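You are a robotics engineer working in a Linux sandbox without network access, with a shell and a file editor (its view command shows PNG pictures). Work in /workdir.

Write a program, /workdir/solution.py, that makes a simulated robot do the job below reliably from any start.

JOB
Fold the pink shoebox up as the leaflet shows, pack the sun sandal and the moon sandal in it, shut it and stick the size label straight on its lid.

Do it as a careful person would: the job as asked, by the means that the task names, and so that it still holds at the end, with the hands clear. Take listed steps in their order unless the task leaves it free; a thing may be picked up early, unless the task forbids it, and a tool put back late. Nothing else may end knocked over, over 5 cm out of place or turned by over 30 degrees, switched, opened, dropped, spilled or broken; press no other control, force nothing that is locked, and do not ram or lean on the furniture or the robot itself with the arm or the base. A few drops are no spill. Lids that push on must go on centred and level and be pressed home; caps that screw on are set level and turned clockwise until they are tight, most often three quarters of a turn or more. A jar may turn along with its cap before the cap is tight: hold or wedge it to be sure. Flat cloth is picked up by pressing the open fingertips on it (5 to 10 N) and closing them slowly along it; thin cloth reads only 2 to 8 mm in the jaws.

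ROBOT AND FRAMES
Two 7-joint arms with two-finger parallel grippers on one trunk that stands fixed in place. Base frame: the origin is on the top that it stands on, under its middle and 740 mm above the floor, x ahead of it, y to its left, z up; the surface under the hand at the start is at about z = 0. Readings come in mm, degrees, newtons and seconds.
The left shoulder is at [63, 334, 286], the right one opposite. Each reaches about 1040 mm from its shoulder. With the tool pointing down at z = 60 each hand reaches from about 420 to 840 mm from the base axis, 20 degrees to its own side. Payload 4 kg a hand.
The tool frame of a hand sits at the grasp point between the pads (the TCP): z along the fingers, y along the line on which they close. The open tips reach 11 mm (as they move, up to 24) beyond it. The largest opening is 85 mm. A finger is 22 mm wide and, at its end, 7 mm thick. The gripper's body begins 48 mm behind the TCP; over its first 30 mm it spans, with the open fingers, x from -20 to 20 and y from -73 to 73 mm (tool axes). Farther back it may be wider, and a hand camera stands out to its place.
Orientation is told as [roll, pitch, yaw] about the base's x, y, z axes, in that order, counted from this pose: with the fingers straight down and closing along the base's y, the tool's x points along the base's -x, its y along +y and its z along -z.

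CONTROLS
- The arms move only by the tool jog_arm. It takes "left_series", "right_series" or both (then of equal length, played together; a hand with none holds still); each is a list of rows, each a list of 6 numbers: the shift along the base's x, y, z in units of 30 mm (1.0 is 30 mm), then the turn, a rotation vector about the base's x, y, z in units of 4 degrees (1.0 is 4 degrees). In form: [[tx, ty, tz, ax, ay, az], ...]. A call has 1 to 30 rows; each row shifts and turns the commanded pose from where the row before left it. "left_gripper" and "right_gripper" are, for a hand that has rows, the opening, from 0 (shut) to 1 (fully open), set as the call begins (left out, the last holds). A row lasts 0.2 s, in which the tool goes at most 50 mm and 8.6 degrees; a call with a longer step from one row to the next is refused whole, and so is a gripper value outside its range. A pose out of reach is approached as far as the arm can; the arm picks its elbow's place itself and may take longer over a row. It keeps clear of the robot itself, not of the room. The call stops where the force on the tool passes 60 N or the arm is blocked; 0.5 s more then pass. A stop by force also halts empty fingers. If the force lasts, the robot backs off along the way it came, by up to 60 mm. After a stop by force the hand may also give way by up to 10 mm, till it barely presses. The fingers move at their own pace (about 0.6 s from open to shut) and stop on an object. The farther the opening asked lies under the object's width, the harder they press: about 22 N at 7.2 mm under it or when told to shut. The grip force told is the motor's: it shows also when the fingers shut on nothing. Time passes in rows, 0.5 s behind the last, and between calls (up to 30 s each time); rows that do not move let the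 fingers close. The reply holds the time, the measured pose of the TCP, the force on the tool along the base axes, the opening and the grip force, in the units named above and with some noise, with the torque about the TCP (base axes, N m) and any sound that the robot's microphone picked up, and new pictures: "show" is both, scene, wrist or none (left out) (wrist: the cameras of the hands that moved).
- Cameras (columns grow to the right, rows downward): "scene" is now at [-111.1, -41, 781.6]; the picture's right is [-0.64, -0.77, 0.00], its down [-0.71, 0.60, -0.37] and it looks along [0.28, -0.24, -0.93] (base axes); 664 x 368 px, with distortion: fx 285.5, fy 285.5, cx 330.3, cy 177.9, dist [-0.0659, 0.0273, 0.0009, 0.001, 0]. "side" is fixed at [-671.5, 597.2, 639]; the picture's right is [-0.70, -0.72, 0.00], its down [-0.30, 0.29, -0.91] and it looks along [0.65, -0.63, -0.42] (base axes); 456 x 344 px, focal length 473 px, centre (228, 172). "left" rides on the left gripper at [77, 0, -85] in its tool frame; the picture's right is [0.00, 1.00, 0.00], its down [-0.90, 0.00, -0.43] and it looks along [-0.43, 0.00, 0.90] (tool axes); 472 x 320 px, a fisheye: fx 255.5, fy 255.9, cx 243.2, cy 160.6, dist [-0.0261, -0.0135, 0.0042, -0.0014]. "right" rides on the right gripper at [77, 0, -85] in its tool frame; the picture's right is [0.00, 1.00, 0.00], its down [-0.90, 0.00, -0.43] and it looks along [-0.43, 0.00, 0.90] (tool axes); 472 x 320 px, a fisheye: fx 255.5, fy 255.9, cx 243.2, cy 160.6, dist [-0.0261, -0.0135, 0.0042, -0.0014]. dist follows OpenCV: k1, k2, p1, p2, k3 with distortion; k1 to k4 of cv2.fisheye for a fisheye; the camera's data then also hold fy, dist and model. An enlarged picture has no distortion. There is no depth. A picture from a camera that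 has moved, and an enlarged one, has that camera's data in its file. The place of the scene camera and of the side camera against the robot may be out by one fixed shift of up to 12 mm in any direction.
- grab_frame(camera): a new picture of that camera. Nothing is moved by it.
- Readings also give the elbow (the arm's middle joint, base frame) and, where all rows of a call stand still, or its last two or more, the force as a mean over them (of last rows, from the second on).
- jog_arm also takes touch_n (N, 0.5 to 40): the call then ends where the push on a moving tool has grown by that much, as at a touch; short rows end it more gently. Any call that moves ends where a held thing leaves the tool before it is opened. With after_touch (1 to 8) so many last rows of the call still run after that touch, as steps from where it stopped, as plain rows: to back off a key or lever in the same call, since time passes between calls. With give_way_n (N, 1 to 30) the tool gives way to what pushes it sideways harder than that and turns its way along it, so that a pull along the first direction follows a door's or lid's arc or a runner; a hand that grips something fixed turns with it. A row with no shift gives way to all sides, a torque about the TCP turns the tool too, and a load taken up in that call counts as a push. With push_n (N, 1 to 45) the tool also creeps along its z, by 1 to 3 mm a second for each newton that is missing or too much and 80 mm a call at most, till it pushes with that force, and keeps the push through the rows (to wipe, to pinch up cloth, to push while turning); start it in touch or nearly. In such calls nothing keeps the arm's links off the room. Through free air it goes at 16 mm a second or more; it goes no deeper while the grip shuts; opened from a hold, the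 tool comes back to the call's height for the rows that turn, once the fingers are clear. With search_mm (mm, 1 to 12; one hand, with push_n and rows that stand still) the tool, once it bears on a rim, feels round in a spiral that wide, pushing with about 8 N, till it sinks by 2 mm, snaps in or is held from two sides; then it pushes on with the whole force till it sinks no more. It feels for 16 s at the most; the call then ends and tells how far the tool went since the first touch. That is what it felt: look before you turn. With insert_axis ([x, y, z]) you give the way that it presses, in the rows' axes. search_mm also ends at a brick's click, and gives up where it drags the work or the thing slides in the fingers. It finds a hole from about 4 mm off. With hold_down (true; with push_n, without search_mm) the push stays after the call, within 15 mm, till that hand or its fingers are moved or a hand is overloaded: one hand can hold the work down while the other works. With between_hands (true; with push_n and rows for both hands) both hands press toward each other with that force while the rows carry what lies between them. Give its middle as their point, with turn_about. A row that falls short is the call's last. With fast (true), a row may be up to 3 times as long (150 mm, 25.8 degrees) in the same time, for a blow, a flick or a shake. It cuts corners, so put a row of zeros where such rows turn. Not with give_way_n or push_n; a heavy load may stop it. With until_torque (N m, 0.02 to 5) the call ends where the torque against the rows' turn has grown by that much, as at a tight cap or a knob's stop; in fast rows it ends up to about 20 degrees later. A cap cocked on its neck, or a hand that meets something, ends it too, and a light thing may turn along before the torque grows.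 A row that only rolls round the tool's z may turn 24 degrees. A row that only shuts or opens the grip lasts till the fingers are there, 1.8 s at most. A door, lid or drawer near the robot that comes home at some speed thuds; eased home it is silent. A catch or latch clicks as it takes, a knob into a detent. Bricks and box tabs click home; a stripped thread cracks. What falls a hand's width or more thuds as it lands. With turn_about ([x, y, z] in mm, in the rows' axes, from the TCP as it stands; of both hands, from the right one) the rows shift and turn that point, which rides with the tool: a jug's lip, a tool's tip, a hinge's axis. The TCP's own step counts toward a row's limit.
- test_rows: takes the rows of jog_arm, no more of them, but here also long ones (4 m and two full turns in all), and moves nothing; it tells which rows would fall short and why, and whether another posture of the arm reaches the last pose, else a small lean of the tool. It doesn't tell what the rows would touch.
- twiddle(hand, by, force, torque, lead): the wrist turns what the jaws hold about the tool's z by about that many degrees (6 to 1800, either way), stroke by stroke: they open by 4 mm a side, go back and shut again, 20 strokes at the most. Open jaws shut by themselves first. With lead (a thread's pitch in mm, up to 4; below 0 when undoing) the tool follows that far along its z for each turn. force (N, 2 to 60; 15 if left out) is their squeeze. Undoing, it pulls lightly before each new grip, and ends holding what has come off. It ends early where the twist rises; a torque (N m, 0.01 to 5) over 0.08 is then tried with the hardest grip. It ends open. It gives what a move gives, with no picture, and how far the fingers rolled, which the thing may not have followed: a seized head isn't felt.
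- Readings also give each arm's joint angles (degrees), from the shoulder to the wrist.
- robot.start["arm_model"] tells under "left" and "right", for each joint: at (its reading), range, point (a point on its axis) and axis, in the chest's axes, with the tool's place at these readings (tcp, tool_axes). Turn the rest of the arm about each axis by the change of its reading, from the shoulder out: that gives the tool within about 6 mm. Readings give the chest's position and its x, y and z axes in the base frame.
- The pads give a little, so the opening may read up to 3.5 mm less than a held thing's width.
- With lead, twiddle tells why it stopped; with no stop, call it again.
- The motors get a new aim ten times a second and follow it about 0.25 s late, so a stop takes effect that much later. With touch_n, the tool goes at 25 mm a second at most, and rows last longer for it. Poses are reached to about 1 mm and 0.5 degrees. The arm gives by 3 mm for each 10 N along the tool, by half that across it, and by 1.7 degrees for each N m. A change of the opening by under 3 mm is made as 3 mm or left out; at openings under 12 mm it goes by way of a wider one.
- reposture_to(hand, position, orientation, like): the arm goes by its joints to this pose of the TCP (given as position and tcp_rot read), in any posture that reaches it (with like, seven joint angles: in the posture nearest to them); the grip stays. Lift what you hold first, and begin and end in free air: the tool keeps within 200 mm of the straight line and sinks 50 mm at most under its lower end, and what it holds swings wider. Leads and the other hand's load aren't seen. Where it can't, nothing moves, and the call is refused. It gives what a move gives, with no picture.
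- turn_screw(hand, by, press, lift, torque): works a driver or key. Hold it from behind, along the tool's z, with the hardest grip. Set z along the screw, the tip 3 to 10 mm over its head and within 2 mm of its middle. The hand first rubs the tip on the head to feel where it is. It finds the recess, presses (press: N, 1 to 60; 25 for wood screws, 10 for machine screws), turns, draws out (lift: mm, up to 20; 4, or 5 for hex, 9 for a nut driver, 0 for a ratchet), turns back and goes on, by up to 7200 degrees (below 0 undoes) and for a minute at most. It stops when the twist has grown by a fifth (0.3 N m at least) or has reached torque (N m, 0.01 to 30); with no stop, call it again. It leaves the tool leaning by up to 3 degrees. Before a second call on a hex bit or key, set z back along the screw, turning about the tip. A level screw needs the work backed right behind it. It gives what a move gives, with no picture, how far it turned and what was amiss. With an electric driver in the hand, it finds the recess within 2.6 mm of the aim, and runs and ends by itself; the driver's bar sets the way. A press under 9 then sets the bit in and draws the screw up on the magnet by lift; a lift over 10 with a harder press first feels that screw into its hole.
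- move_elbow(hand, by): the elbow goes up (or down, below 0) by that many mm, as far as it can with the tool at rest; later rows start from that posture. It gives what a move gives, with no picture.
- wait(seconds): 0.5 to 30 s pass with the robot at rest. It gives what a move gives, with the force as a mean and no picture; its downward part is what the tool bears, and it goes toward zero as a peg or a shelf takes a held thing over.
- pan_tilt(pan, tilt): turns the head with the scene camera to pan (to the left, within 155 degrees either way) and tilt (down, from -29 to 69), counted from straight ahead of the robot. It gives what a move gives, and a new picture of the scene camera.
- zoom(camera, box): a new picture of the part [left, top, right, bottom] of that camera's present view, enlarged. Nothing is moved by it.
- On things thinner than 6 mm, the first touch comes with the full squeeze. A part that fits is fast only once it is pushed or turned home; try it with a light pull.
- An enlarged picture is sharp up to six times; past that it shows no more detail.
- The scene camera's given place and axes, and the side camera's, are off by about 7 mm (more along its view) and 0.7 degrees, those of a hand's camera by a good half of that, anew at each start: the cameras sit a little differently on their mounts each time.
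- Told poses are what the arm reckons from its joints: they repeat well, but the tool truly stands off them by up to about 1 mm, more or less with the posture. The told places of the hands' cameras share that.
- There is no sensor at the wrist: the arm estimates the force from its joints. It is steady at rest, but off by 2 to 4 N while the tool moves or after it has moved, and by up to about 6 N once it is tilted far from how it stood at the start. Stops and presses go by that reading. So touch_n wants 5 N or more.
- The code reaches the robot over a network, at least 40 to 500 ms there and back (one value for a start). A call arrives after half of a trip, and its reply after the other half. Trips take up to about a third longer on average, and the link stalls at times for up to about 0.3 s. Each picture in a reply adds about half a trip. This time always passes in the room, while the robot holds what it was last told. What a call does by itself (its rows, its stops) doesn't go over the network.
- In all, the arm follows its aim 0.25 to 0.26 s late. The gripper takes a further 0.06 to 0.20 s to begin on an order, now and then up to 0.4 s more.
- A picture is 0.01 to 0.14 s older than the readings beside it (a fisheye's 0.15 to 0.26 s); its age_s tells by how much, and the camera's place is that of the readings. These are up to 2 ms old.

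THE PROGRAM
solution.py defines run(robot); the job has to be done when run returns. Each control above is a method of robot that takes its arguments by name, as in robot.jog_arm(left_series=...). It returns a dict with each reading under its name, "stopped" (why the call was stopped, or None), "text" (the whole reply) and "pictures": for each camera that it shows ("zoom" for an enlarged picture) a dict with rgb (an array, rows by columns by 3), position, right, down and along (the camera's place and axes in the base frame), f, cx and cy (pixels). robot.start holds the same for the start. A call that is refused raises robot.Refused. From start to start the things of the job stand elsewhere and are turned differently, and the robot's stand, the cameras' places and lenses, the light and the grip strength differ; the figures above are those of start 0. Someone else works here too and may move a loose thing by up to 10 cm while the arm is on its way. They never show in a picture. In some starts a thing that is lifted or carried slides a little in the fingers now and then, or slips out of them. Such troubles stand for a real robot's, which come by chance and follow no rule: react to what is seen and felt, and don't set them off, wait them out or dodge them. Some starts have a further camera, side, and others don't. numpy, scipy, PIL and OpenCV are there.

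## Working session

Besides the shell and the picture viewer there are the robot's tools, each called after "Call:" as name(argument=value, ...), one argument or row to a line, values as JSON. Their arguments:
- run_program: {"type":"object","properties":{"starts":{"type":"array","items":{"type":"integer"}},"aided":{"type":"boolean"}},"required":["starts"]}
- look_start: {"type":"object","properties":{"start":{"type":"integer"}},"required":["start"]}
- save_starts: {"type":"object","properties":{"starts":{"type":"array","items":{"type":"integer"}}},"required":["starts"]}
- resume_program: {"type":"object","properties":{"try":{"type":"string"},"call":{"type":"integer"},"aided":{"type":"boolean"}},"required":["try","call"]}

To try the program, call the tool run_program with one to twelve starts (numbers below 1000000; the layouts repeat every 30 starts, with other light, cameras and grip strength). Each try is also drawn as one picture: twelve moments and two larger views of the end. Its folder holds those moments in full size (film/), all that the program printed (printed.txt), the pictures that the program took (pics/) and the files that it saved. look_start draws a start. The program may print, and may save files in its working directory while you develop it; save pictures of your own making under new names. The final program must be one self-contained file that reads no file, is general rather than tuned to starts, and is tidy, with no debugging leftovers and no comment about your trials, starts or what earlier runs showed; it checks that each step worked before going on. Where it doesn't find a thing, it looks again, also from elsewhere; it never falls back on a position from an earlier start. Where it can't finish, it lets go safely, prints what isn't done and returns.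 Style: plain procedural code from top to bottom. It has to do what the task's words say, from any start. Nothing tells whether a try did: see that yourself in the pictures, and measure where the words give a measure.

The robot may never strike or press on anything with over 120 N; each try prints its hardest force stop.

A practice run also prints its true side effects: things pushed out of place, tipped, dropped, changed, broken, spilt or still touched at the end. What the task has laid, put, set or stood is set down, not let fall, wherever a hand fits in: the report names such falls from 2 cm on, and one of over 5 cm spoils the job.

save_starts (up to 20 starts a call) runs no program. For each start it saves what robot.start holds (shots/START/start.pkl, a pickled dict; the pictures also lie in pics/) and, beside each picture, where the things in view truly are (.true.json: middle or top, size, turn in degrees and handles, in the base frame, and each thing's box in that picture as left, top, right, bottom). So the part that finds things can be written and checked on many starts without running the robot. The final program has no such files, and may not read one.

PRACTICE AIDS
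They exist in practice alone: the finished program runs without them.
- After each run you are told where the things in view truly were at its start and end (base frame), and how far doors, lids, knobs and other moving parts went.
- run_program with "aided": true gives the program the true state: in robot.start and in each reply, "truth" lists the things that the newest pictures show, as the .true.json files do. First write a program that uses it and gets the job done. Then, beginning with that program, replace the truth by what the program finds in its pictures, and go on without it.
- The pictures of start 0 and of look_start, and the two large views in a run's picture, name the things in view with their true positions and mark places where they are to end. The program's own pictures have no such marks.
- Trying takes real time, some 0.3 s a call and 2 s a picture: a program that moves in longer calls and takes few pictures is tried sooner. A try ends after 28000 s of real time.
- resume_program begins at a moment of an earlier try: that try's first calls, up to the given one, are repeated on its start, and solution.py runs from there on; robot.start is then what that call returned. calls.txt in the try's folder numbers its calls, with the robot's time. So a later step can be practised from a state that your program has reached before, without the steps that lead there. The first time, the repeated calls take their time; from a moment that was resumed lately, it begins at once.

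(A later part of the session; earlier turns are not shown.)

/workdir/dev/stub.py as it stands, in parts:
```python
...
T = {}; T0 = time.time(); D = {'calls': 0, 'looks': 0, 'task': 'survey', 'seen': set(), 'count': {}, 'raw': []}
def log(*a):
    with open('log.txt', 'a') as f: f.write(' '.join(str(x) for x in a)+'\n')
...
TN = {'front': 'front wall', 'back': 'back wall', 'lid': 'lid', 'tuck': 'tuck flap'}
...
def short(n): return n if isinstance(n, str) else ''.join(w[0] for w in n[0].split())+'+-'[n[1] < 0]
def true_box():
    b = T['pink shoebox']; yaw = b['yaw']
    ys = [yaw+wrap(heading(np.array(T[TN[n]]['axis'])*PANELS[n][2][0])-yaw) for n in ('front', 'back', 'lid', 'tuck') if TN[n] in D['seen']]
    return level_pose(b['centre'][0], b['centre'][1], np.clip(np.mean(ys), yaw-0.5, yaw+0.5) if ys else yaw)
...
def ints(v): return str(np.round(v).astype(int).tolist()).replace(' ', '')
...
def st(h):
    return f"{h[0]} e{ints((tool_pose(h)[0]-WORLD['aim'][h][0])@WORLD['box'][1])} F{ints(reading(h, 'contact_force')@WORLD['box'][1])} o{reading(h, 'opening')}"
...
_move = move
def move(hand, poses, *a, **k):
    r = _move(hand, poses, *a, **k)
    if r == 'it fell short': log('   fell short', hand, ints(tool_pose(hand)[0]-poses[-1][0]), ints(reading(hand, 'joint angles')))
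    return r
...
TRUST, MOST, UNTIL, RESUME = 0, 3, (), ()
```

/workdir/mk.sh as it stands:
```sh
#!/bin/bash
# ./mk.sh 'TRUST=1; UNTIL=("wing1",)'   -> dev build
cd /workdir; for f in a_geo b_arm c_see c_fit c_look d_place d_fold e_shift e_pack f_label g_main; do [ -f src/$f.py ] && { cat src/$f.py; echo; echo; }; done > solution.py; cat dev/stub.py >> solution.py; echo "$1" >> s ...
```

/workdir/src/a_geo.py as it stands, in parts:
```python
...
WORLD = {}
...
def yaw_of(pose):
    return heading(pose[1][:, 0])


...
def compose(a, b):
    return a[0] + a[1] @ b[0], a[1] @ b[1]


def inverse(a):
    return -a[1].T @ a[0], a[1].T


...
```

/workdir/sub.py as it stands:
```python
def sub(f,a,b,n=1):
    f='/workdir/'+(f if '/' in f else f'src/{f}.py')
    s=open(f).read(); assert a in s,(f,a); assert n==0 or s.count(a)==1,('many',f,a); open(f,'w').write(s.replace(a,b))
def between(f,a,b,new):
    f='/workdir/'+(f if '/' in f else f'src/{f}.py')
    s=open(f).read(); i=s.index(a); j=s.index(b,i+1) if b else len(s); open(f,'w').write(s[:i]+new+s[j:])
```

```bash
cd /workdir && cat src/d_place.py src/e_shift.py
```

```text
# ---------------------------------------------------------------- where to work

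TOOL_LINE, TOOL_RADII = vec(12, -65, -140, -220, -HAND), vec(12, 32, 45, 42, 58, 48, 68)


def thinned(points, step):
    """The indices of points that are kept when only one is left in each cube of this size."""
    return np.sort(np.unique(np.round(points / step), axis=0, return_index=True)[1])


def box_points(changes):
    """Points along the card's edges, in the box's frame, for each of some changes to its folds."""
    points = np.vstack([place(pose, at_height(along_edges(PANELS[name][3], 3), 0)) for folds in changes
                        for name, pose in panel_poses({**WORLD['folds'], **folds}).items()])
    points = points[np.argsort(-np.linalg.norm(points - points.mean(0), axis=1))]
    return points[thinned(points, 55)]


def spread_over(spots, points):
    """Points of the box's frame for each of many spots (x, y, yaw) of the box."""
    turned = points.reshape(-1, 3) @ about_z(-np.radians(spots[:, 2]))
    return (turned + (spots * (1, 1, 0))[:, None]).reshape((len(spots),) + points.shape)


def room_at(spots, points):
    """The room that the card has at each spot; what lies flat may reach under the robot's feet."""
    corners = spread_over(spots, at_height(PANELS['base'][3], 0))
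    room = -distance_to(WORLD['table'], corners).max(1)
    for some in np.array_split(points, 6):
        alive = room > -30
        world = spread_over(spots[alive], some)
        high = some[:, 2] > 6
        space = free_space(world, [])
        space[:, ~high] = np.minimum(space[:, ~high], 45 - distance_to(WORLD['table'], world[:, ~high]))
        space[:, high] = np.minimum(space[:, high], beside_posts(world[:, high]))
        room[alive] = np.minimum(room[alive], space.min(1))
    return room


def beside_posts(points):
    """How far points are from the robot's three posts."""
    return np.min([beside_post(hand, points) for hand in HANDS] + [distance_to(solid, points) for solid in MAST], 0)


def rough_reach(hand, ways, spots, count):
    """A quick guess at each way's cost at each spot, with the balls of the arm halfway through it."""
    ways = [w for w in ways if hand in w['hands']]
    if not ways:
        return np.zeros(0, int), np.zeros(0), np.zeros((0, count, len(TOOL_RADII), 3))
    tracks = [evenly(w['poses'], count) for w in ways]
    lines = np.array([positions[:, None] + TOOL_LINE[:, None] * axes[:, None, :, 2] for positions, axes in tracks])
    kept = thinned(lines[:, :, ::4].reshape(len(ways), -1), 30)
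    lines = spread_over(spots, lines[kept])
    span = np.linalg.norm(lines[..., -1, :] - SHOULDER[hand], axis=-1)
    spot, index = np.nonzero(np.all((span > 255) & (span < 728), -1))
    lines, span = lines[spot, index], span[spot, index][..., None]
    out = (lines[..., -1, :] - SHOULDER[hand]) / span
    ahead = (span ** 2 + UPPER_ARM ** 2 - FOREARM ** 2) / (2 * span)
    rise = np.sqrt((UPPER_ARM ** 2 - ahead ** 2) / (1.0001 - out[..., 2:] ** 2))
    elbow = SHOULDER[hand] + ahead * out + rise * (Z - out[..., 2:] * out)
    forearm, tool = lines[..., -1, :] - elbow, lines[..., 0, :] - lines[..., -1, :]
    bend = np.degrees(np.arccos(np.clip(np.sum(forearm * tool, -1) / FOREARM / np.ptp(TOOL_LINE), -1, 1))).max(1)
    centres = np.concatenate([lines, np.stack([elbow + forearm / 2, elbow], -2)], -2)
    room = (np.minimum(free_space(centres), beside_posts(centres)) - TOOL_RADII).min((1, 2))
    costs = (np.array([w['cost'] for w in ways])[kept][index] + np.maximum(0, 45 - room) + np.maximum(0, bend - 103)
             + np.maximum(0, span.max((1, 2)) - 700) / 2 + np.maximum(0, 290 - span.min((1, 2))) / 3)
    good = (room > 10) & (bend < 116)
    return spot[good], costs[good], centres[good]


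def rough_costs(job, spots):
    """A quick guess at how awkward a job is at each spot."""
    costs = np.full(len(spots), np.inf)
    for hand in HANDS:
        spot, cost, centres = rough_reach(hand, job['ways'], spots, 8)
        if job['holds']:
            other_spot, other_cost, others = rough_reach(OTHER[hand], job['holds'], spots, 3)
            first, last = np.searchsorted(other_spot, spot), np.searchsorted(other_spot, spot, 'right')
            work = np.repeat(np.arange(len(spot)), last - first)
            held = np.arange(len(work)) - np.cumsum(last - first)[work] + last[work]
            a, b = np.float32(centres[:, 1::2].reshape(len(spot), 28, 3))[work], np.float32(others[:, 1])[held]
            squares = np.sum(a ** 2, -1)[:, :, None] + np.sum(b ** 2, -1)[:, None] - 2 * a @ np.swapaxes(b, 1, 2)
            gap = ((np.sqrt(np.abs(squares)) - TOOL_RADII).min(2) - np.tile(TOOL_RADII, 4)).min(1)
            spot, cost = spot[work], cost[work] + other_cost[held] + np.where(gap > 15, np.maximum(0, 60 - gap), np.inf)
        np.minimum.at(costs, spot, cost)
    return costs


SPOT_STEP, SPOT_SCALE = vec(20, 20, 10), vec(1, 1, 5)
LATTICE = np.stack(np.mgrid[-28:29, -28:29, -18:19], -1).reshape(-1, 3)


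def box_spot():
    return vec(*WORLD['box'][0][:2], yaw_of(WORLD['box']))


def without(names, action, *arguments):
    """Work something out as if some things were not on the table."""
    solids = WORLD['solids']
    WORLD['solids'] = {name: solid for name, solid in solids.items() if name not in names}
    try:
        return action(*arguments)
    finally:
        WORLD['solids'] = solids


def travels():
    """The spots that the box can slide to, the length of the way to each, and the spot before it on that way."""
    spots = box_spot() + LATTICE * SPOT_STEP
    room = room_at(spots, box_points([{}]))
    kept = room > min(0, room[len(room) // 2] - 12)
    a, b = KDTree(LATTICE[kept]).query_pairs(1.8, output_type='ndarray').T
    spots, room = spots[kept], room[kept]
    lengths = np.linalg.norm((spots[a] - spots[b]) * SPOT_SCALE, axis=1) * (1 + np.maximum(0, 40 - room[a] - room[b]) / 10)
    graph = sparse.csr_matrix((lengths, (a, b)), (len(spots),) * 2)
    return spots, *sparse.csgraph.dijkstra(graph, False, kept[:len(kept) // 2].sum(), True)


def path_to(goal):
    """Spots, from the present one on, between which the box can slide straight."""
    spots, far, before = travels()
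    chain = [np.argmin(np.linalg.norm(wrap_spots(spots - goal) * SPOT_SCALE, axis=1) + 0.1 * far)]
    while before[chain[0]] >= 0:
        chain.insert(0, before[chain[0]])
    chain, points = list(spots[chain]), box_points([{}])
    chain.append(chain[-1] + wrap_spots(goal - chain[-1]))
    path = [chain.pop(0)]
    while chain:
        needs = np.minimum.accumulate(np.minimum(room_at(np.array(path[-1:] + chain), points), 18))[1:] - 4
        rooms = [room_at(np.linspace(path[-1], spot, 12), points).min() for spot in chain]
        last = np.max(np.nonzero(rooms >= needs)[0], initial=0)
        path, chain = path + [chain[last]], chain[last + 1:]


def wrap_spots(spots):
    return np.concatenate([spots[..., :2], wrap(spots[..., 2:])], -1)


def along_path(path, share, count):
    """Spots at even steps along the first share of a path."""
    marks = np.r_[0, np.cumsum(np.linalg.norm(np.diff(path, axis=0) * SPOT_SCALE, axis=1))]
    return np.stack([np.interp(np.linspace(0, share * marks[-1], count), marks, column) for column in path.T], -1)


def pairings_at(spot, jobs):
    """The pairings for the first of some jobs if the box stood at a spot; none unless the others can be done there too."""
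    box, folds = WORLD['box'], WORLD['folds']
    for job in jobs[::-1]:
        WORLD.update(box=level_pose(*spot), folds=job['folds'])
        job = job_for(job['task'])
        found = pairings(job['ways'], job['holds'], WORLD['box'], job['card'], job['swept'])
        if not found:
            break
    WORLD.update(box=box, folds=folds)
    return found


def apart(spots, others):
    """How far each of some spots is from each of some others."""
    return np.linalg.norm(wrap_spots(spots[..., None, :] - others) * SPOT_SCALE, axis=-1)


def table_spots(count):
    """Spots drawn by chance from the part of the table that the arms reach."""
    spots = WORLD['random'].uniform((-700, -900, -180), (900, 900, 180), (count, 3))
    return spots[distance_to(WORLD['table'], spots * (1, 1, 0)) < -60]


def spot_costs(job, spots):
    room = without(SANDALS, room_at, spots, job['spread'])
    costs = np.where(room > 5, np.maximum(0, 25 - room) / 2 + WORLD['fuss'] * (room_at(spots, job['spread']) < 5), np.inf)
    costs[room > 5] += without(SANDALS, rough_costs, job, spots[room > 5])
    return costs


def best_of(spots, costs, check, wanted):
    """The index of the best spot that passes a full check, and the pairings that the check gave."""
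    costs, plans = costs.copy(), []
    for _ in range(25):
        if len(plans) == wanted or not np.isfinite(costs).any():
            break
        best = np.argmin(costs)
        found = check(spots[best])
        plans += [(costs[best] + pairing[0] / 2, best, found) for pairing in found[:1]]
        costs += (2 if found else 8) * (apart(spots[best], spots) < 70)
        costs[best] = np.inf
    return min(plans, key=lambda plan: plan[0])[1:] if plans else (None, [])


def at_one_spot(jobs):
    """The first job, with those after it if the box can hardly be moved between them."""
    return jobs[:4] if len(jobs) > 1 and jobs[0]['folds']['lid'] < 5 < jobs[1]['folds']['lid'] else jobs[:1]


def plan_spots(jobs):
    """A spot for each of the coming jobs, with few moves between them, and the pairing for the first."""
    near, far, _ = without(SANDALS, travels)
    stages, later, later_costs, toll = [], np.zeros((0, 3)), np.zeros(0), 0
    for job in jobs[::-1]:
        fresh = WORLD['random'].permutation(near[np.isfinite(far)]) if job is jobs[0] else table_spots(120000)
        fresh = fresh[without(SANDALS, room_at, fresh, job['spread']) > 5]
        fresh = fresh[np.argsort(apart(box_spot(), fresh) * WORLD['random'].uniform(0.2, 1, len(fresh)))[:400]]
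        spots = np.vstack([box_spot(), fresh, later[:250]])
        costs, nexts = spot_costs(job, spots), None
        if len(later):
            lengths = apart(spots, later)
            onward = later_costs + lengths / 40 + toll * (lengths > 0)
            costs, nexts = costs + onward.min(1), onward.argmin(1)
        toll = 12 if job['folds']['lid'] < 5 else 80
        if job is jobs[0]:
            lengths = far[KDTree(near * SPOT_SCALE).query((box_spot() + wrap_spots(spots - box_spot())) * SPOT_SCALE)[1]]
            costs += lengths / 40 + toll * (apart(box_spot(), spots) > 0)
        order = np.argsort(costs)[:np.isfinite(costs).sum()]
        later, later_costs = spots[order], costs[order]
        stages = [(later, nexts[order])] + stages if nexts is not None else [(later, order)]
    for together in (at_one_spot(jobs), jobs[:1]):
        index, found = best_of(later, later_costs, lambda spot: without(SANDALS, pairings_at, spot, together), 3)
        if found:
            break
    else:
        raise RuntimeError('there is no place on the table where the hands can do it')
    plan = []
    for spots, nexts in stages:
        plan, index = plan + [spots[index]], nexts[index]
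    return plan, found[0]
# ---------------------------------------------------------------- moving the box about

DRAG_RADIUS, DRAG_FORCE = 200.0, 12.0


def handles():
    """Pinches on standing card by which the box can be slid, each with a cost."""
    folds, spots = WORLD['folds'], []
    if folds['front'] > 65 and folds['lid'] < 40:
        spots = [('front', (u, -104), -Y) for u in (35, -35)]
        spots += [(('outer', side), (side * 134, -30), side * X) for side in (1, -1) if folds['outer', side] > 80]
    elif folds['back'] < 10 and folds['tuck'] > 55:
        spots = [('tuck', (u, TUCK_END - 28), Y) for u in (0, 40, -40)]
    return [(pinch_on(name, {}, spot, out, spin, lean), abs(lean) / 3 + abs(spot[0]) / 10)
            for (name, spot, out), spin, lean in itertools.product(spots, (1, -1), (0, 15, -15, 30, -30, 42, -42))]


def beside_lid(grip):
    """Whether the hand keeps off a raised lid on its way into a pinch."""
    balls = hand_balls(40)[FINGER_BALLS:]
    centres = np.array([place(compose(WORLD['box'], backed(grip, by)), balls[:, :3]) for by in (0, 35, 70)])
    return WORLD['folds']['lid'] < 5 or all((distance_to(solid, centres) - balls[:, 3]).min() > 0
                                            for solid in box_solids(but=set(PANELS) - set(LID)))


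def slide_box(path):
    """Take the box by standing card and slide it along a path, or part of it. Returns whether a hand could."""
    for share in (1, 0.6, 0.3):
        spots, ways = along_path(path, share, 16), []
        for number, (grip, cost) in enumerate(handles()):
            poses = [compose(level_pose(*spot), grip) for spot in spots]
            if beside_lid(grip):
                ways.append(way([backed(poses[0], 70)] + poses + [backed(poses[-1], 70)], 40, cost, number=number, tag=share))
        found = pairings(ways, card=[])
        if found:
            work, _ = get_ready(found)
            if look_at_box() < 15 and len(handles()) > work['number']:
                spots += np.linspace(wrap_spots(box_spot() - spots[0]), 0, len(spots))
                poses = [compose(inverse(WORLD['box']), compose(level_pose(*spot), handles()[work['number']][0])) for spot in spots]
                if not run_legs(work['hand'], [leg([backed(poses[0], 70), poses[0]], opening=40), leg(poses[:1], opening=0),
                                               leg(poses, 15), leg(poses[-1:], opening=40), leg([backed(poses[-1], 70)])], WORLD['box']):
                    draw_back(work['hand'])
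                WORLD['box'] = level_pose(*spots[-1])
                look_at_box(doubt=10)
            return True
    return False


def dragged(spots, shifts, middle):
    """The spots that the box goes through when a finger draws spots on its card by these shifts."""
    tracks = [np.tile(box_spot(), (len(spots), 1))]
    for _ in range(6):
        axes = about_z(np.radians(tracks[-1][:, 2]))
        arms = (axes @ (spots - middle)[..., None])[..., 0]
        twists = np.cross(arms, shifts / 6)[:, 2] / (DRAG_RADIUS ** 2 + np.sum(arms ** 2, 1))
        slips = ((axes - about_z(twists) @ axes) @ spots[..., None])[..., 0]
        tracks.append(tracks[-1] + shifts / 6 + slips + np.degrees(twists)[:, None] * Z)
    return np.stack(tracks, 1)


def good_drags(goal):
    """Drags that bring the box nearer to a spot, the best first: the place to press, the shift and the end."""
    poses, points = panel_poses(WORLD['folds']), box_points([{}])
    if WORLD['folds']['lid'] > 80:
        pads = vec(*itertools.product((-50, 0, 50), (-20, 20), [LID_TOP]))
    else:
        flats = [prism(ORIGIN, PANELS[name][3], -99, 99) for name in PANELS if np.abs(poses[name][0]).max() < 12]
        pads = vec(*itertools.product((-195, -125, -55, 0, 55, 125, 195), (-95, -25, 25, 95, 170, 215, 280), [CARD]))
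        pads = pads[np.min([distance_to(flat, pads) for flat in flats], 0) < -20]
    middle, random = points.mean(0) * (1, 1, 0), WORLD['random']
    wanted = place(level_pose(*goal), pads) - place(WORLD['box'], pads)
    errors = lambda spots: np.hypot(np.linalg.norm(spread_over(spots, middle) - place(level_pose(*goal), middle), axis=1),
                                    7 * wrap(spots[:, 2] - goal[2]))
    now, drags = errors(box_spot()[None])[0], []
    need = min(10, *room_at(np.array([box_spot(), goal]), points)) - 8
    for pad, shift in zip(pads, wanted):
        shifts = random.uniform(0.2, 1.4, (150, 1)) * shift + random.normal(0, now / 4, (150, 3)) * (1, 1, 0)
        tracks = dragged(np.tile(pad, (150, 1)), shifts, middle)
        free = room_at(tracks[:, 2::2].reshape(-1, 3), points).reshape(150, -1).min(1) > need
        left = np.where(free, errors(tracks[:, -1]) / now, np.inf)
        for best in {np.argmin(left), np.argmin(left + np.linalg.norm(shifts, axis=1) // 120)}:
            drags.append((left[best], pad, shifts[best], tracks[best, -1]))
    return [drag[1:] for drag in sorted(drags, key=lambda drag: drag[0]) if drag[0] < 0.93]


def drag_box(goal):
    """Press shut fingers on the card and draw it over the table toward a spot. Returns whether a hand could."""
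    for pad, shift, end in good_drags(goal):
        ways = []
        for spin, tilt, lean in itertools.product((1, -1), (-15, 0, -30, 15), (0, 15, -15, 30, -30)):
            first = standing_on(place(WORLD['box'], pad), pusher(unit(shift), spin, tilt, lean))
            poses = [backed(first, 80), first, shifted(first, shift), backed(shifted(first, shift + 20 * Z), 90)]
            ways.append(way(poses, 0, abs(tilt + 12) / 3 + abs(lean) / 3, touch=pad[2] > CARD, tag=(pad, spin, tilt, lean)))
        found = pairings(ways)
        if found:
            work, _ = get_ready(found)
            hand, poses = work['hand'], work['poses']
            if look_at_box() < 15:
                move(hand, [shifted(poses[1], 2 * Z)], opening=0)
                press_down(hand, DRAG_FORCE)
                move(hand, [shifted(WORLD['aim'][hand], shift)], 10, push_n=DRAG_FORCE, insert_axis=[0, 0, -1])
                share = (tool_pose(hand)[0] - poses[1][0]) @ shift / (shift @ shift)
                WORLD['aim'][hand] = tool_pose(hand)
                move(hand, [shifted(tool_pose(hand), 25 * Z), backed(shifted(tool_pose(hand), 25 * Z), 90)])
                WORLD['aim'][hand] = tool_pose(hand)
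                WORLD['box'] = blend(WORLD['box'], level_pose(*end), share)
                look_at_box(doubt=10 + np.linalg.norm(shift) / 6)
            return True
    return False


def clear_sandals(path, plan, jobs, pairing):
    """Lay aside the sandals that are in the way of the box or of the hands."""
    spreads = [(along_path(path, 1, 20), box_points([{}]))] + [(spot[None], job['spread']) for spot, job in zip(plan, jobs)]
    swept = np.vstack([spread_over(spots, share * points).reshape(-1, 3) for spots, points in spreads for share in (1, 0.6)])
    centres = np.vstack([swept] + [w['balls'][0].reshape(-1, 3) for w in pairing[1:]])
    radii = np.concatenate([0 * swept[:, 0]] + [np.resize(w['balls'][1], w['balls'][0].size // 3) for w in pairing[1:]])
    low = centres[:, 2] - radii < np.where(radii > 0, 60, 200)
    for name in SANDALS:
        if name in WORLD['solids'] and (distance_to(WORLD['solids'][name], centres) - radii).min() < (12 if WORLD['fuss'] else 40):
            lay_aside(name, (centres[low] * (1, 1, 0), radii[low]))
    WORLD['fuss'] = 30


def settle_box(task, jobs):
    """See to it that the box stands where a task can be done. Returns the pairings for it there."""
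    goal = WORLD['plan'].get(task)
    goal = goal if goal is not None and apart(goal, box_spot()) < 40 else None
    for attempt in range(12):
        here = box_spot()
        off = np.inf if goal is None else apart(goal, here)
        if off < 40 + 6 * attempt or (attempt == 0 and WORLD['plan'] and spot_costs(jobs[0], here[None]) < 10):
            together = at_one_spot(jobs) if attempt < 3 else jobs[:1]
            found = pairings_at(here, together) if room_at(here[None], jobs[0]['spread']) > 0 else []
            if found:
                return found
        if goal is None or attempt == 0 or off < 8:
            plan, pairing = plan_spots(jobs[:8] if WORLD['plan'] else jobs)
            goal, WORLD['plan'] = plan[0], {job['task']: spot for job, spot in zip(jobs, plan)}
            clear_sandals(without(SANDALS, path_to, goal), plan, jobs, pairing)
        if apart(goal, box_spot()) >= 8:
            path = without(SANDALS, path_to, goal)
            if not (slide_box(path) or drag_box(path[1])):
                goal = None
    raise RuntimeError('the box does not come to a place where the hands can work on it')
```

```bash
cd /workdir && cat src/f_label.py dev/stub.py; cat lg.py lg.sh
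```

```text
# ---------------------------------------------------------------- the label

LABEL_HALF, LABEL_BEND, LID_TOP = 46.0, 15.3, 68.6
LABEL_SPOT = level_pose(18, 1, 0, LID_TOP)
LABEL_BALLS = np.array([(x, y, 0, 16) for x in (-34, 0, 34) for y in (-34, 0, 34)], float)


def bent_up(grip, angle):
    return compose(swung(-LABEL_BEND * Y, X, -angle), grip)


def peel_ways(side, spin, slant):
    """Ways to pinch a free corner of the label, curl it off its backing and lift it, in the label's frame."""
    along = cos(slant) * Y - side * sin(slant) * X
    grip = tip_at(vec(side * (32 - 6 * sin(slant)), -33 - 6 * abs(sin(slant)), 0), tool_axes(along, spin * Z))
    ways = []
    for angle in (30, 20, 42, 54):
        pose = bent_up(grip, angle)
        under = shifted(pose, -Z * (3 + max(0, (31 * sin(angle) - 16) / cos(angle))))
        curled = compose(swung(side * LABEL_BEND * X, Y, -15 * side), pose)
        legs = [leg([backed(shifted(under, -30 * Y), 50), shifted(under, -30 * Y), under], 10, opening=32),
                leg([pose], 4), leg([pose], opening=0), leg([curled, shifted(curled, 12 * Z)], 3),
                leg([shifted(pose, (40 + 70 * sin(angle)) * Z)], 10)]
        ways.append(stroke([legs], abs(angle - 35) / 4 + abs(slant) / 4, grip=grip, side=side, tag=(side, spin, slant, angle)))
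    return ways


def lay_ways(peel):
    """The label's far edge is set on the lid first, then the sheet is let down about it; until then it sags."""
    ways = []
    for angle, sag in ((35, 15), (50, 11), (62, 7)):
        def at(slope, roll=0.0):
            held = compose(swung(peel['side'] * LABEL_BEND * X, Y, roll), bent_up(peel['grip'], angle - slope))
            return compose(LABEL_SPOT, compose(swung(LABEL_HALF * Y, X, -slope), held))

        poses = [at(angle + sag, sag * peel['side'] / 2)] + [at(a) for a in np.linspace(angle, 0, 6)]
        away = shifted(poses[-1], vec(0, -30, 12))
        legs = [leg([shifted(poses[0], 45 * Z), shifted(poses[0], 8 * Z)], 8), leg(poses, 4),
                leg(poses[-1:], opening=20, rest=0.5), leg([away], 3), leg([backed(away, 60)], 10)]
        sheet = shifted(compose(LABEL_SPOT, swung(LABEL_HALF * Y, X, -angle - sag)), 45 * Z)
        ways.append(stroke([legs], peel['cost'] + (angle - 35) / 3, hands=(peel['hand'],), peel=peel, sheet=sheet, tag=(peel['tag'], angle)))
    return ways


def label_job():
    peels = [WORLD['peel']] if WORLD['peel'] else [
        peel for hand, *pinch in itertools.product(HANDS, (1, -1), (1, -1), (0, 20, -20, 45, -45))
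        for peel in without(['size label'], options, hand, peel_ways(*pinch), WORLD['things']['size label'], [])[:1]]
    ways = [w for peel in sorted(peels, key=lambda peel: peel['cost'])[:14] for w in lay_ways(peel)]
    return {**job_of(ways, None, {'labelled': 1}, PANELS), 'do': lay_label if WORLD['peel'] else peel_label}


def peel_label(task, found):
    peel, start = found[0][1]['peel'], WORLD['things']['size label']
    hand = get_ready(without(['size label'], pairings, [peel], None, start))[0]['hand']
    if not glance('size label', hand) or strayed(WORLD['things']['size label'], start, LABEL) > 15:
        seek('size label')
        return
    if not run_legs(hand, peel['acts'][0], WORLD['things']['size label']):
        draw_back(hand)
    WORLD['load'][hand] = np.c_[place(inverse(peel['grip']), LABEL_BALLS[:, :3]), LABEL_BALLS[:, 3]]
    WORLD['peel'] = peel


def lay_label(task, found):
    """Hold the label over the lid, see with the other hand how it sits in the fingers, and lay it on."""
    watches = look_ways(place(LABEL_SPOT, (0, 20, 80)), 230)
    for watch in watches:
        watch['cost'] += 40 * watch['poses'][0][1][1] @ GAZE
    lay = line_up(lay_ways(WORLD['peel']), watches)
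    hand, sheet = lay['hand'], compose(WORLD['box'], lay['sheet'])
    seen = find_sheet(hand_picture(OTHER[hand]), sheet) or find_sheet(close_up(place(sheet, at_height(2 * LABEL, 0))), sheet)
    feeder = WORLD['things']['size label'][0]
    left_behind = not seen and find_label(look_over(feeder, 230) or [hand_picture(OTHER[hand])], patch(feeder * (1, 1, 0), 170, 2))
    if not left_behind:
        slip = compose(inverse(seen), sheet) if seen and strayed(seen, sheet, LABEL) > 8 else ORIGIN
        ways = lay_ways({**WORLD['peel'], 'grip': compose(slip, WORLD['peel']['grip'])})
        lay = get_ready(pairings(ways, None, WORLD['box'], []))[0]
    WORLD['load'][hand], WORLD['peel'] = NOTHING, None
    if left_behind:
        set_opening(hand, 32)
        note_thing('size label', left_behind)
        return
    play(lay, {'hand': OTHER[hand]})
    look_at_box()
    spot = compose(WORLD['box'], LABEL_SPOT)
    pictures = look_over(spot[0], 230) + [close_up(place(spot, at_height(2 * LABEL, 0)))]
    label = next(filter(None, (find_sheet(picture, spot) for picture in pictures)), None)
    if not label:
        raise RuntimeError('the label is not on the lid')
    WORLD['folds']['labelled'], WORLD['label spot'] = 1, compose(inverse(WORLD['box']), label)


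def rub_job():
    """Dab the label down all over, from the edge that was laid first to the corner that was held."""
    ways = []
    for spin, tilt in itertools.product(range(0, 360, 45), (0, 15, -15, 30, -30)):
        dabs = [standing_on(place(WORLD['label spot'], (x, y, 0)), turn(Z, spin) @ turn(Y, tilt) @ DOWN)
                for y in (30, 0, -28) for x in (-30, 0, 30)]
        legs = [leg([backed(dabs[0], 80), shifted(dabs[0], 12 * Z)], opening=0)]
        legs += [leg([shifted(dab, vec(0, 8, 14)), dab], 12, then=partial(press_once, force=8)) for dab in dabs]
        ways.append(stroke([legs + [leg([backed(dabs[-1], 80)])]], abs(tilt) / 2, tag=(spin, tilt)))
    return job_of(ways, None, {'rubbed': 1}, LID)


# ---- dev helpers
import time, pickle, traceback, glob, os
from PIL import Image
np.set_printoptions(precision=1, suppress=True, linewidth=200)
T = {}; T0 = time.time(); D = {'calls': 0, 'looks': 0, 'task': 'survey', 'seen': set(), 'count': {}, 'raw': []}
def log(*a):
    with open('log.txt', 'a') as f: f.write(' '.join(str(x) for x in a)+'\n')
def print(*a): log('PRINT', *a)
class Counting:
    def __init__(s, r): s.r = r; s.Refused = r.Refused; s.start = r.start
    def __getattr__(s, k):
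        def f(**kw):
            try: out = getattr(s.r, k)(**kw)
            except s.Refused as e: log('   REFUSED', k, str(e)[:200]); raise
            D['calls'] += 1; return out
        return f
_note = note
def note(reply):
    for t in reply.get('truth') or []:
        T[t['name'].replace('pink shoebox ', '')] = t; D['seen'].add(t['name'].replace('pink shoebox ', ''))
    if reply.get('stopped'): log('   STOP', f"#{D['calls']}", reply['stopped'][:110])
    for l in reply.get('text', '').split('\n'):
        if l.startswith('heard'): log('     ', l[:80])
    return _note(reply)
TN = {'front': 'front wall', 'back': 'back wall', 'lid': 'lid', 'tuck': 'tuck flap'}
for s_, n_ in ((1, 'right'), (-1, 'left')):
    TN.update({('front ear', s_): n_+' front ear', ('back ear', s_): n_+' back ear', ('outer', s_): n_+' outer wall', ('rim', s_): n_+' wall top', ('inner', s_): n_+' inner wall', ('wing', s_): n_+' lid wing'})
def short(n): return n if isinstance(n, str) else ''.join(w[0] for w in n[0].split())+'+-'[n[1] < 0]
def true_box():
    b = T['pink shoebox']; yaw = b['yaw']
    ys = [yaw+wrap(heading(np.array(T[TN[n]]['axis'])*PANELS[n][2][0])-yaw) for n in ('front', 'back', 'lid', 'tuck') if TN[n] in D['seen']]
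    return level_pose(b['centre'][0], b['centre'][1], np.clip(np.mean(ys), yaw-0.5, yaw+0.5) if ys else yaw)
def true_folds(): return {k: T[n]['now'] for k, n in TN.items() if n in D['seen']}
def ints(v): return str(np.round(v).astype(int).tolist()).replace(' ', '')
LAST = {}
def changes(folds):
    now = {short(k): round(v) for k, v in folds.items()}
    out = ' '.join(f'{k}={v}' for k, v in now.items() if abs(LAST.get(k, 0)-v) > 2); LAST.update({k: v for k, v in now.items() if abs(LAST.get(k, 0)-v) > 2})
    return out
def st(h):
    return f"{h[0]} e{ints((tool_pose(h)[0]-WORLD['aim'][h][0])@WORLD['box'][1])} F{ints(reading(h, 'contact_force')@WORLD['box'][1])} o{reading(h, 'opening')}"
def peek(label='', cams=()): log(label)
_developed = developed
def developed(picture, camera):
    p = _developed(picture, camera)
    p['raw'] = {**picture, 'kind': 'x '+camera, 'reading': {k: v for k, v in WORLD['reading'].items() if k not in ('pictures', 'text', 'truth', 'arm_model')}, 'load': dict(WORLD['load'])}
    return p
def record(kind, pictures, **more):
    D['looks'] += 1
    keep = {k: WORLD.get(k) for k in ('box', 'folds', 'things', 'mounts', 'tints', 'poster', 'table', 'solids')}
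    pickle.dump({'kind': kind, 'task': D['task'], 'pictures': [p['raw'] for p in pictures], 'W': keep, 'T': T, 'seen': D['seen'], 'call': D['calls'],
                 'true': (true_box(), true_folds()) if 'pink shoebox' in T else None, **more}, open(f"look{D['looks']:03d}.pkl", 'wb'))
def compare(what):
    if 'pink shoebox' not in T:
        log(f"   {what}{D['looks']}", ints(box_spot()), changes({k: WORLD['folds'][k] for k in PANELS})); return
    box, folds = true_box(), true_folds(); e = compose(inverse(box), WORLD['box'])
    bad = {k: WORLD['folds'][k]-v for k, v in folds.items() if abs(WORLD['folds'][k]-v) > 4}
    log(f"   {what}{D['looks']}", ints([*box[0][:2], yaw_of(box)]), f"tilt{T['pink shoebox']['tilt']}"*(T['pink shoebox']['tilt'] > 1), changes(folds), '| err', vec(*e[0][:2], yaw_of(e)), ' '.join(f'{short(k)}{v:+.0f}' for k, v in bad.items()))
    if TRUST == 0 or (TRUST == 1 and (np.linalg.norm(e[0]) > 5 or max(map(abs, [0, *bad.values()])) > 15)):
        WORLD['box'] = box; WORLD['folds'].update(folds)
        if TRUST: log('   !! took truth')
_fit_box, _fit_blank = globals().get('fit_box'), globals().get('fit_blank')
def fit_box(pictures, *a):
    record('box', pictures, args=a); r = True
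    if _fit_box: r = _fit_box(pictures, *a)
    compare('look' if r else f"REJECT{WORLD['misfit']:.2f}_"); D['seen'] = set()
    return r
def fit_blank(pictures):
    record('blank', pictures)
    if _fit_blank: _fit_blank(pictures)
    compare('blank'); D['seen'] = set()
_find = find
def find(name, pictures, grid):
    pose = _find(name, pictures, grid)
    if grid is not GRID: record('find', pictures, name=name, grid=grid[len(grid)//2, len(grid)//2])
    t = T.get(name if name != 'shoebox' else 'pink shoebox')
    log(f"   find{D['looks']}"*(grid is not GRID) or '   guess', name, pose and ints([*pose[0][:2], yaw_of(pose)]), t and ('true', ints([*t['centre'], t['yaw']+90*(name in SANDALS), t['tilt']])), t and 'box' in WORLD and name in SANDALS and ('inbox', ints(place(inverse(WORLD['box']), t['centre']))))
    return pose
_find_sheet = find_sheet
def find_sheet(pictures, frame):
    record('sheet', [pictures], frame=frame); pose = _find_sheet(pictures, frame); t = T.get('size label')
    log(f"   sheet{D['looks']}", pose and (place(inverse(frame), pose[0]), round(yaw_of(compose(inverse(frame), pose)), 1)), t and ('true', place(inverse(frame), t['centre']), t['yaw'], t['tilt'], round(yaw_of(frame))))
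    return pose if TRUST else frame
_get_ready = get_ready
def get_ready(found):
    w, h = _get_ready(found)
    if 'tag' in w: log('  ready', len(found), [(x['hand'][0], round(x['cost']), round(x.get('room', 0)), x.get('tag')) for x in (w, h)])
    return w, h
def nm(t): return t[0].__name__[:-4]+''.join(str(a)[:2] for a in t[1:])
_settle = settle_box
def settle_box(task, jobs):
    D['task'] = nm(task); k = D['count'][nm(task)] = D['count'].get(nm(task), 0)+1
    pickle.dump({'W': {**WORLD, 'robot': 0, 'plan': {(t[0].__name__, *t[1:]): v for t, v in WORLD['plan'].items()}}, 'T': T, 'D': D}, open(f"at{D['calls']}.pkl", 'wb'))
    log(f"== {nm(task)} #{D['calls']} t{WORLD['reading']['t']:.0f} real{time.time()-T0:.0f} cpu{time.process_time():.0f}")
    if k > MOST or nm(task) in UNTIL: raise KeyboardInterrupt('dev stop')
    return _settle(task, jobs)
def wrapf(name, show):
    g = globals()[name]
    def f(*a):
        r = g(*a); log('  ', name, show(r, *a)); return r
    globals()[name] = f
wrapf('plan_spots', lambda r, *a: ints([p for i, p in enumerate(r[0]) if i == 0 or (p != r[0][i-1]).any()]))
wrapf('drag_box', lambda r, g: (r, ints(g)))
wrapf('slide_box', lambda r, p: (r, ints(p)))
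_move = move
def move(hand, poses, *a, **k):
    r = _move(hand, poses, *a, **k)
    if r == 'it fell short': log('   fell short', hand, ints(tool_pose(hand)[0]-poses[-1][0]), ints(reading(hand, 'joint angles')))
    return r
wrapf('draw_back', lambda r, h: h)
_run = run
def run(robot):
    robot = Counting(robot)
    try:
        if robot.start.get('t', 1) > 0:
            files = [f for r in RESUME for f in glob.glob(f'/workdir/runs/{r}.pkl')]
            c = min((pickle.load(open(f, 'rb')) for f in files), key=lambda c: abs(c['W']['reading']['t']-robot.start.get('t', 0)))
            WORLD.update(c['W'], robot=robot, plan={(globals()[t[0]], *t[1:]): v for t, v in c['W']['plan'].items()}); T.update(c['T']); D.update(c['D'], count={}); patch_world()
            work(); clear_hands()
        else: _run(robot)
        log('DONE', f"t{WORLD['reading']['t']:.0f} real{time.time()-T0:.0f} cpu{time.process_time():.0f}")
    except (Exception, KeyboardInterrupt): log(traceback.format_exc()[-600:])
def patch_world(): pass
TRUST, MOST, UNTIL, RESUME = 0, 3, (), ()
#!/usr/bin/env python3
# ./lg.py run... : one line per task, details only where something is off
import sys,re
for run in sys.argv[1:]:
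    out=[run+' ']; 
    for l in open(f'/workdir/runs/{run}/log.txt').read().split('\n'):
        s=re.sub(r'\s+',' ',l.strip().replace("'",'').replace(', ',',').replace('array(',''))
        if not s: continue
        if s.startswith('=='):
            m=s.split(); out.append(f'{m[1]}{m[2]} ')
        elif s.startswith('ready'):
            m=re.findall(r'\(([lr]),(-?\d+),(-?\d+)',s); out[-1]+='<'+' '.join(f'{h}{c}/{r}' for h,c,r in m if r!='0')+'>'
        elif s.startswith(('look','blank')):
            m=re.match(r'\w+?(\d+) (\[.*?\]) ?(.*?) ?(?:\| err \[(.*?)\] ?(.*))?$',s); e=[float(v) for v in (m[4] or '0 0 0').split()]
            bad=' '.join(b for b in (m[5] or '').split() if abs(int(re.search(r'[+-]\d+$',b)[0]))>9)
            if m[3]: out[-1]+=f' {m[3]} '
            if max(abs(e[0]),abs(e[1]),3*abs(e[2]))>2.5 or bad: out[-1]+=f' L{m[1]}err{e}{bad} '.replace(', ',',')
        elif s.startswith('plan_spots'): out[-1]+=' F'+s.split()[1].split(']')[0][1:]+'] '
        elif s.startswith('slide_box'): out[-1]+='S ' if 'True' in s else ''
        elif s.startswith('drag_box'): out[-1]+='D ' if 'True' in s else 'D! '
        elif s.startswith(('find','guess')):
            m=re.findall(r'\[(.*?)\]',s); v=[[int(x) for x in k.split(',')] for k in m]
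            if 'None' in s.split('(true')[0].replace('None None','').replace('None False','') or not v: out[-1]+=' '+s.split()[0]+s.split()[1][:3]+'?'
            elif s.startswith('find'):
                out[-1]+=f' {s.split()[1][:2]}{v[0][:2]}'.replace(', ',',')
                if len(v)>1 and (max(abs(v[0][0]-v[1][0]),abs(v[0][1]-v[1][1]))>7 or v[1][4]>5): out[-1]+=f'({s.split()[0]} true{v[1]})'.replace(', ',',')
                if len(v)>2 and abs(v[2][0])<90 and abs(v[2][1])<60: out[-1]+=f'B{v[2]}'.replace(', ',',')
        elif s.startswith('STOP'):
            out[-1]+=' STOP'+s.split()[1]+':'+('left' if 'held thing' in s else 'touch' if 'as was asked' in s else s.split(':',1)[1][:30])+' '
        elif s.startswith('heard'): out[-1]+=' '+s[6:]
        elif s.startswith('REFUSED'): out[-1]+=' REF' if 'no way there' in s else ' '+s[:90]
        else: out[-1]+=' |'+s[:130]
    print('\n'.join(re.sub(' +',' ',o)[:700] for o in out)); print()
#!/bin/bash
# ./lg.sh run [from-pattern] : condensed log
sed -n "/${2:-.}/,\$p" /workdir/runs/$1/log.txt | sed "s/| err \[ *-\?0\. *-\?0\. *-\?0\. *\]//; s/array(//; s/('true', /T/; s/('inbox', /B/; s/[ ']*False$//; s/'//g; s/, /,/g; s/  */ /g" | grep -v '^ look[0-9]* \[[-0-9,]*\] *$' | cut -c1-${3:-150}
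```

```bash
cd /workdir && ./lg.py 062_start69 062_start32; ./lg.sh 062_start69 'back_wall' 170 | head -20; sed -n 120,156p runs/062_start69/calls.txt | cut -c1-200
```

```text
062_start69 sh[320,490](find1 true[325,481,1,93,0]) si[150,672] su[117,97] mo[124,102](find6 true[283,156,14,175,0])
front_wall#30 F[366,440,113] <l44/12>D <l2/58>D <l17/37>D <l17/49 r33/32> front=96 fe+=-40 fe-=-40 
tuck_lift#86 F[383,427,74] <l5/97>S <l52/12 r17/39> tuck=76 
back_wall#120 F[285,309,5] <l9/49>S <l10/34 r27/14> back=14 lid=50 tuck=8 L22err[-0.5,-1.1,-0.4]lid-11 tuck+27 w++19 
back_wall#155 |PRINT Trying again: there is no place on the table where the hands can do it.
back_wall#155 |PRINT Trying again: there is no place on the table where the hands can do it.
back_wall#155 |PRINT Trying again: there is no place on the table where the hands can do it.
back_wall#155 |Traceback (most recent call last): |File "solution.py",line 2478,in run |else: _run(robot) |~~~~^^^^^^^ |File "solution.py",line 2349,in run |work() |~~~~^^ |File "solution.py",line 2314,in work |jobs[0][do](task,settle_box(task,jobs)) |~~~~~~~~~~^^^^^^^^^^^^ |File "solution.py",line 2453,in settle_box |if k > MOST or nm(task) in UNTIL: raise KeyboardInterrupt(dev stop) |^^^^^^^^^^^^^^^^^^^^^^^^^^^^^^^^^^^ |KeyboardInterrupt: dev stop

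062_start32 sh[20,170] si[245,-160] su[317,434] mo[257,272]
front_wall#35 F[311,369,-18] <l20/65> su[319,434]<l45/23> su[14,789]<r4/46> mo[255,272]<r27/26> mo[249,-9]<r5/54>D <l9/51>D <l36/15>D <l46/13>D <l19/30>D <r23/49 l7/45> front=93 fe+=-28 fe-=-28 
tuck_lift#143 F[376,363,-6] <l7/40>S <l5/36 r16/30> |fell short right [-2,-5,-21] [63,63,3,53,-33,30,-135] |draw_back left |draw_back right tuck=81 
back_wall#179 <l3/51 r25/17> back=69 lid=-48 tuck=50 
earfr1#201 F[379,315,40] <l22/20> back=66 S <l5/34 r12/43> front=87 fe+=85 
earba1#233 <l13/32 r8/44> lid=-52 be+=84 
earfr-1#251 <r27/13 l8/40> fe-=84 
earba-1#269 F[374,306,62] <l12/33>S <r6/32 l7/40> back=70 be-=84 
side_crease1#300 <l5/51 r27/18> o+=46 i+=68 
side_roll1#323 <l13/34 r11/45> STOP#336:left click,click back=90 fe+=90 be+=90 o+=90 r+=91 i+=89 
side_crease-1#349 <r9/46 l20/19> be-=89 o-=40 i-=63 
side_roll-1#373 F[337,395,54] <l5/52> be-=86 front=90 o-=37 S <r11/33 l1/70> STOP#398:left click,click |fell short right [-1,-2,-31] [40,82,-72,49,-135,-67,65] fe-=90 be-=90 o-=90 r-=91 i-=89 
packsu#410 F[387,379,59] <r18/46>S <l38/21> su[18,787]<l52/68>
nudge#444 <l14/27> su[373,388]B[-4,29,16]
packmo#459 <l22/34> mo[245,-7]<l44/59>
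wing1#476 F[427,372,80] <l6/96>S <l21/33 r10/50> w+=96 
wing-1#506 <r11/32 l6/52> w-=96 
raise_lid#524 F[168,140,79] <l18/29>S <l9/37> lid=19 
tuck_in#553 <r4/75 l24/28> lid=74 tuck=102 
press_lid#572 <r2/78> lid=91 tuck=88 L73err[-1.1,0.4,-0.0]lid+26 
label#585 <r23/38> si[245,-164]
label#592 <r24/48 l-11/58> L75err[1.6,-0.5,0.1]lid+26 |sheet76 ([-5.,-1.,-0.]),-1.5) (true,[-5.3, 0.3,-2.5]),79.0,48,79)<r20/46> L77err[0.8,0.3,0.3]lid+24 |sheet78 ([-4.,-1., 0.]),-1.5) (true,[-1.5,-0.9, 0.4]),79.0,2,79)
rub#616 <r9/53> L79err[-0.5,-0.5,0.3]lid+23 L80err[-1.0,-0.7,0.3]lid+21 |DONE t1223 real1807 cpu133

== back_wall #120 t256 real411 cpu48
 plan_spots [[285,309,5],[396,366,98]]
 ready 6 [(l,9,49,1),(r,12,0,None)]
 look19 [385,429,75] | err [-0.1 -0.9 0.1] 
 look20 [285,309,5] | err [-0.7 -0.9 -0.3] 
 slide_box (True,[[385,429,75],[285,309,5]])
 ready 12 [(l,10,34,(1,0,20)),(r,27,14,((0,-15),90,-15))]
 look21 [285,309,5] | err [-0.1 0.1 -0.4] 
 look22 [286,311,5] back=14 lid=50 tuck=8 | err [-0.5 -1.1 -0.4] lid-11 tuck+27 w++19 w-+9
== back_wall #155 t339 real589 cpu61
PRINT Trying again: there is no place on the table where the hands can do it.
== back_wall #155 t339 real607 cpu79
PRINT Trying again: there is no place on the table where the hands can do it.
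== back_wall #155 t339 real627 cpu99
PRINT Trying again: there is no place on the table where the hands can do it.
== back_wall #155 t339 real645 cpu117
Traceback (most recent call last):
 File "solution.py",line 2478,in run
 else: _run(robot)
 ~~~~^^^^^^^
120 257.0 s zoom
121 271.5 s reposture_to
122 274.6 s reposture_to
123 274.7 s grab_frame
124 274.9 s grab_frame
125 275.2 s zoom
126 277.7 s jog_arm
127 278.9 s jog_arm
128 284.8 s jog_arm
129 286.0 s jog_arm
130 287.3 s jog_arm
131 287.4 s grab_frame
132 287.6 s grab_frame
133 287.9 s zoom
134 294.1 s reposture_to
135 297.5 s reposture_to
136 297.7 s grab_frame
137 297.9 s grab_frame
138 298.1 s zoom
139 300.0 s jog_arm
140 302.3 s jog_arm
141 303.7 s jog_arm
142 305.7 s jog_arm
143 310.4 s jog_arm
144 314.1 s wait
145 318.5 s jog_arm
146 320.9 s jog_arm
147 326.8 s jog_arm
148 332.4 s wait
149 334.9 s jog_arm
150 336.2 s jog_arm
151 337.4 s jog_arm
152 339.4 s jog_arm
153 339.7 s grab_frame
154 339.9 s grab_frame
155 340.1 s zoom
```

```bash
cd /workdir && python3 - <<'E'
exec(open('sub.py').read())
sub('dev/stub.py', """def move(hand, poses, *a, **k):
    r = _move(hand, poses, *a, **k)
""", """def move(hand, poses, *a, **k):
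    if D['task'] in VERBOSE and D.get('playing') and len(poses) > 1:
        for p in poses:
            r = move(hand, [p], *a, **k)
            if r: return r
        return r
    r = _move(hand, poses, *a, **k)
    if D['task'] in VERBOSE and D.get('playing'):
        e = compose(inverse(WORLD['box']), true_box())
        log('     v', st(hand), ' '.join(f"{short(k)}={T[TN[k]]['now']:.0f}" for k in VERBOSE[D['task']]), ints([*e[0][:2], yaw_of(e)]))
""")
sub('dev/stub.py', "_run = run\n", """_play = play
def play(*a):
    D['playing'] = 1; _play(*a); D['playing'] = 0
_run = run
""")
sub('dev/stub.py', "TRUST, MOST, UNTIL, RESUME = 0, 3, (), ()", "TRUST, MOST, UNTIL, RESUME, VERBOSE = 0, 3, (), (), {}")
E
./mk.sh 'TRUST=2; MOST=1; UNTIL=("earfr1",); RESUME=("062_start69/at120",); VERBOSE={"back_wall":["back","lid","tuck"]}'
```

```text
(no output)
```

Call:
resume_program(
  try="062_start69",
  call=120,
  aided=true,
)

```text
start 69: the program ran to its end; ended at 350 s after 53 calls; force stops 0; side effects: none; picture: runs/063_start69/film.png
truly, at the start (base frame, mm): pink shoebox middle [325.0, 481.0, 1.0], turned 93.0 degrees; sun sandal middle [117.0, 98.0, 14.0], turned 53.0 degrees; pink shoebox inside top [321.0, 480.0, 2.0], turned 93.0 degrees; moon sandal middle [283.0, 156.0, 14.0], turned 85.0 degrees; size label middle [150.0, 672.0, 75.0], turned 66.0 degrees; pink shoebox right front ear middle [411.0, 598.0, 1.0], turned to -0.0 degrees (shut 90.0, open 0.0); pink shoebox right outer wall middle [319.0, 603.0, 1.0], turned to -0.0 degrees (shut 90.0, open 0.0); pink shoebox right wall top middle [317.0, 639.0, 1.0], turned to 0.0 degrees (shut 90.0, open 0.0); pink shoebox right inner wall middle [315.0, 675.0, 1.0],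 turned to 0.0 degrees (shut 90.0, open 0.0); pink shoebox front wall middle [419.0, 486.0, 1.0], turned to 0.0 degrees (shut 90.0, open 0.0); pink shoebox right back ear middle [227.0, 588.0, 1.0], turned to 0.0 degrees (shut 90.0, open 0.0); pink shoebox left front ear middle [424.0, 373.0, 1.0], turned to -0.0 degrees (shut 90.0, open 0.0); pink shoebox back wall middle [231.0, 476.0, 1.0], turned to -0.0 degrees (shut 90.0, open 0.0); pink shoebox left inner wall middle [336.0, 286.0, 1.0], turned to 0.0 degrees (shut 90.0, open 0.0); pink shoebox left outer wall middle [332.0, 358.0, 1.0], turned to -0.0 degrees (shut 90.0, open 0.0); label feeder middle [116.0, 687.0, 38.0], turned 66.0 degrees
truly, at the end (base frame, mm): pink shoebox middle [285.0, 310.0, 1.0], turned 6.0 degrees; sun sandal middle [117.0, 98.0, 14.0], turned 53.0 degrees; pink shoebox inside top [284.0, 314.0, 2.0], turned 6.0 degrees; moon sandal middle [280.0, 151.0, 14.0], turned 89.0 degrees; size label middle [150.0, 672.0, 75.0], turned 66.0 degrees; pink shoebox front wall middle [290.0, 254.0, 35.0], turned to 95.3 degrees (shut 90.0, open 0.0); pink shoebox tuck flap middle [264.0, 515.0, 135.0], turned to 47.1 degrees (shut 90.0, open 0.0); pink shoebox left front ear middle [186.0, 226.0, 35.0], turned to -39.7 degrees (shut 90.0, open 0.0); pink shoebox right front ear middle [398.0, 247.0, 35.0], turned to -39.7 degrees (shut 90.0, open 0.0); pink shoebox back wall middle [278.0, 382.0, 33.0], turned to 68.7 degrees (shut 90.0, open 0.0); pink shoebox left outer wall middle [163.0, 298.0, 1.0], turned to 0.0 degrees (shut 90.0, open 0.0); pink shoebox lid middle [271.0, 449.0, 86.0], turned to -47.6 degrees (shut 90.0, open 0.0); pink shoebox right outer wall middle [407.0, 322.0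, 1.0], turned to 0.0 degrees (shut 90.0, open 0.0); pink shoebox left back ear middle [165.0, 371.0, 31.0], turned to -0.9 degrees (shut 90.0, open 0.0); pink shoebox right back ear middle [390.0, 393.0, 31.0], turned to -0.9 degrees (shut 90.0, open 0.0); pink shoebox right lid wing middle [376.0, 461.0, 86.0], turned to 0.4 degrees (shut 90.0, open 0.0)
truly, parts that move: pink shoebox right front ear turns from 90 (shut) to 0 (open) degrees: -0 at the start, -71.4 to 0.1 on the way, -39.7 at the end; pink shoebox right outer wall turns from 90 (shut) to 0 (open) degrees: -0 at the start, -0 to 0.1 on the way, 0 at the end; pink shoebox right wall top turns from 90 (shut) to 0 (open) degrees: 0 at the start, 0 to 0 on the way, -0 at the end; pink shoebox right inner wall turns from 90 (shut) to 0 (open) degrees: 0 at the start, 0 to 0.1 on the way, 0 at the end; pink shoebox front wall turns from 90 (shut) to 0 (open) degrees: 0 at the start, 0 to 161.4 on the way, 95.3 at the end; pink shoebox right back ear turns from 90 (shut) to 0 (open) degrees: 0 at the start, -9.7 to 0.2 on the way, -0.9 at the end; pink shoebox left front ear turns from 90 (shut) to 0 (open) degrees: -0 at the start, -71.4 to 0.1 on the way, -39.7 at the end; pink shoebox back wall turns from 90 (shut) to 0 (open) degrees: -0 at the start, -0.1 to 142.9 on the way, 68.7 at the end
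```

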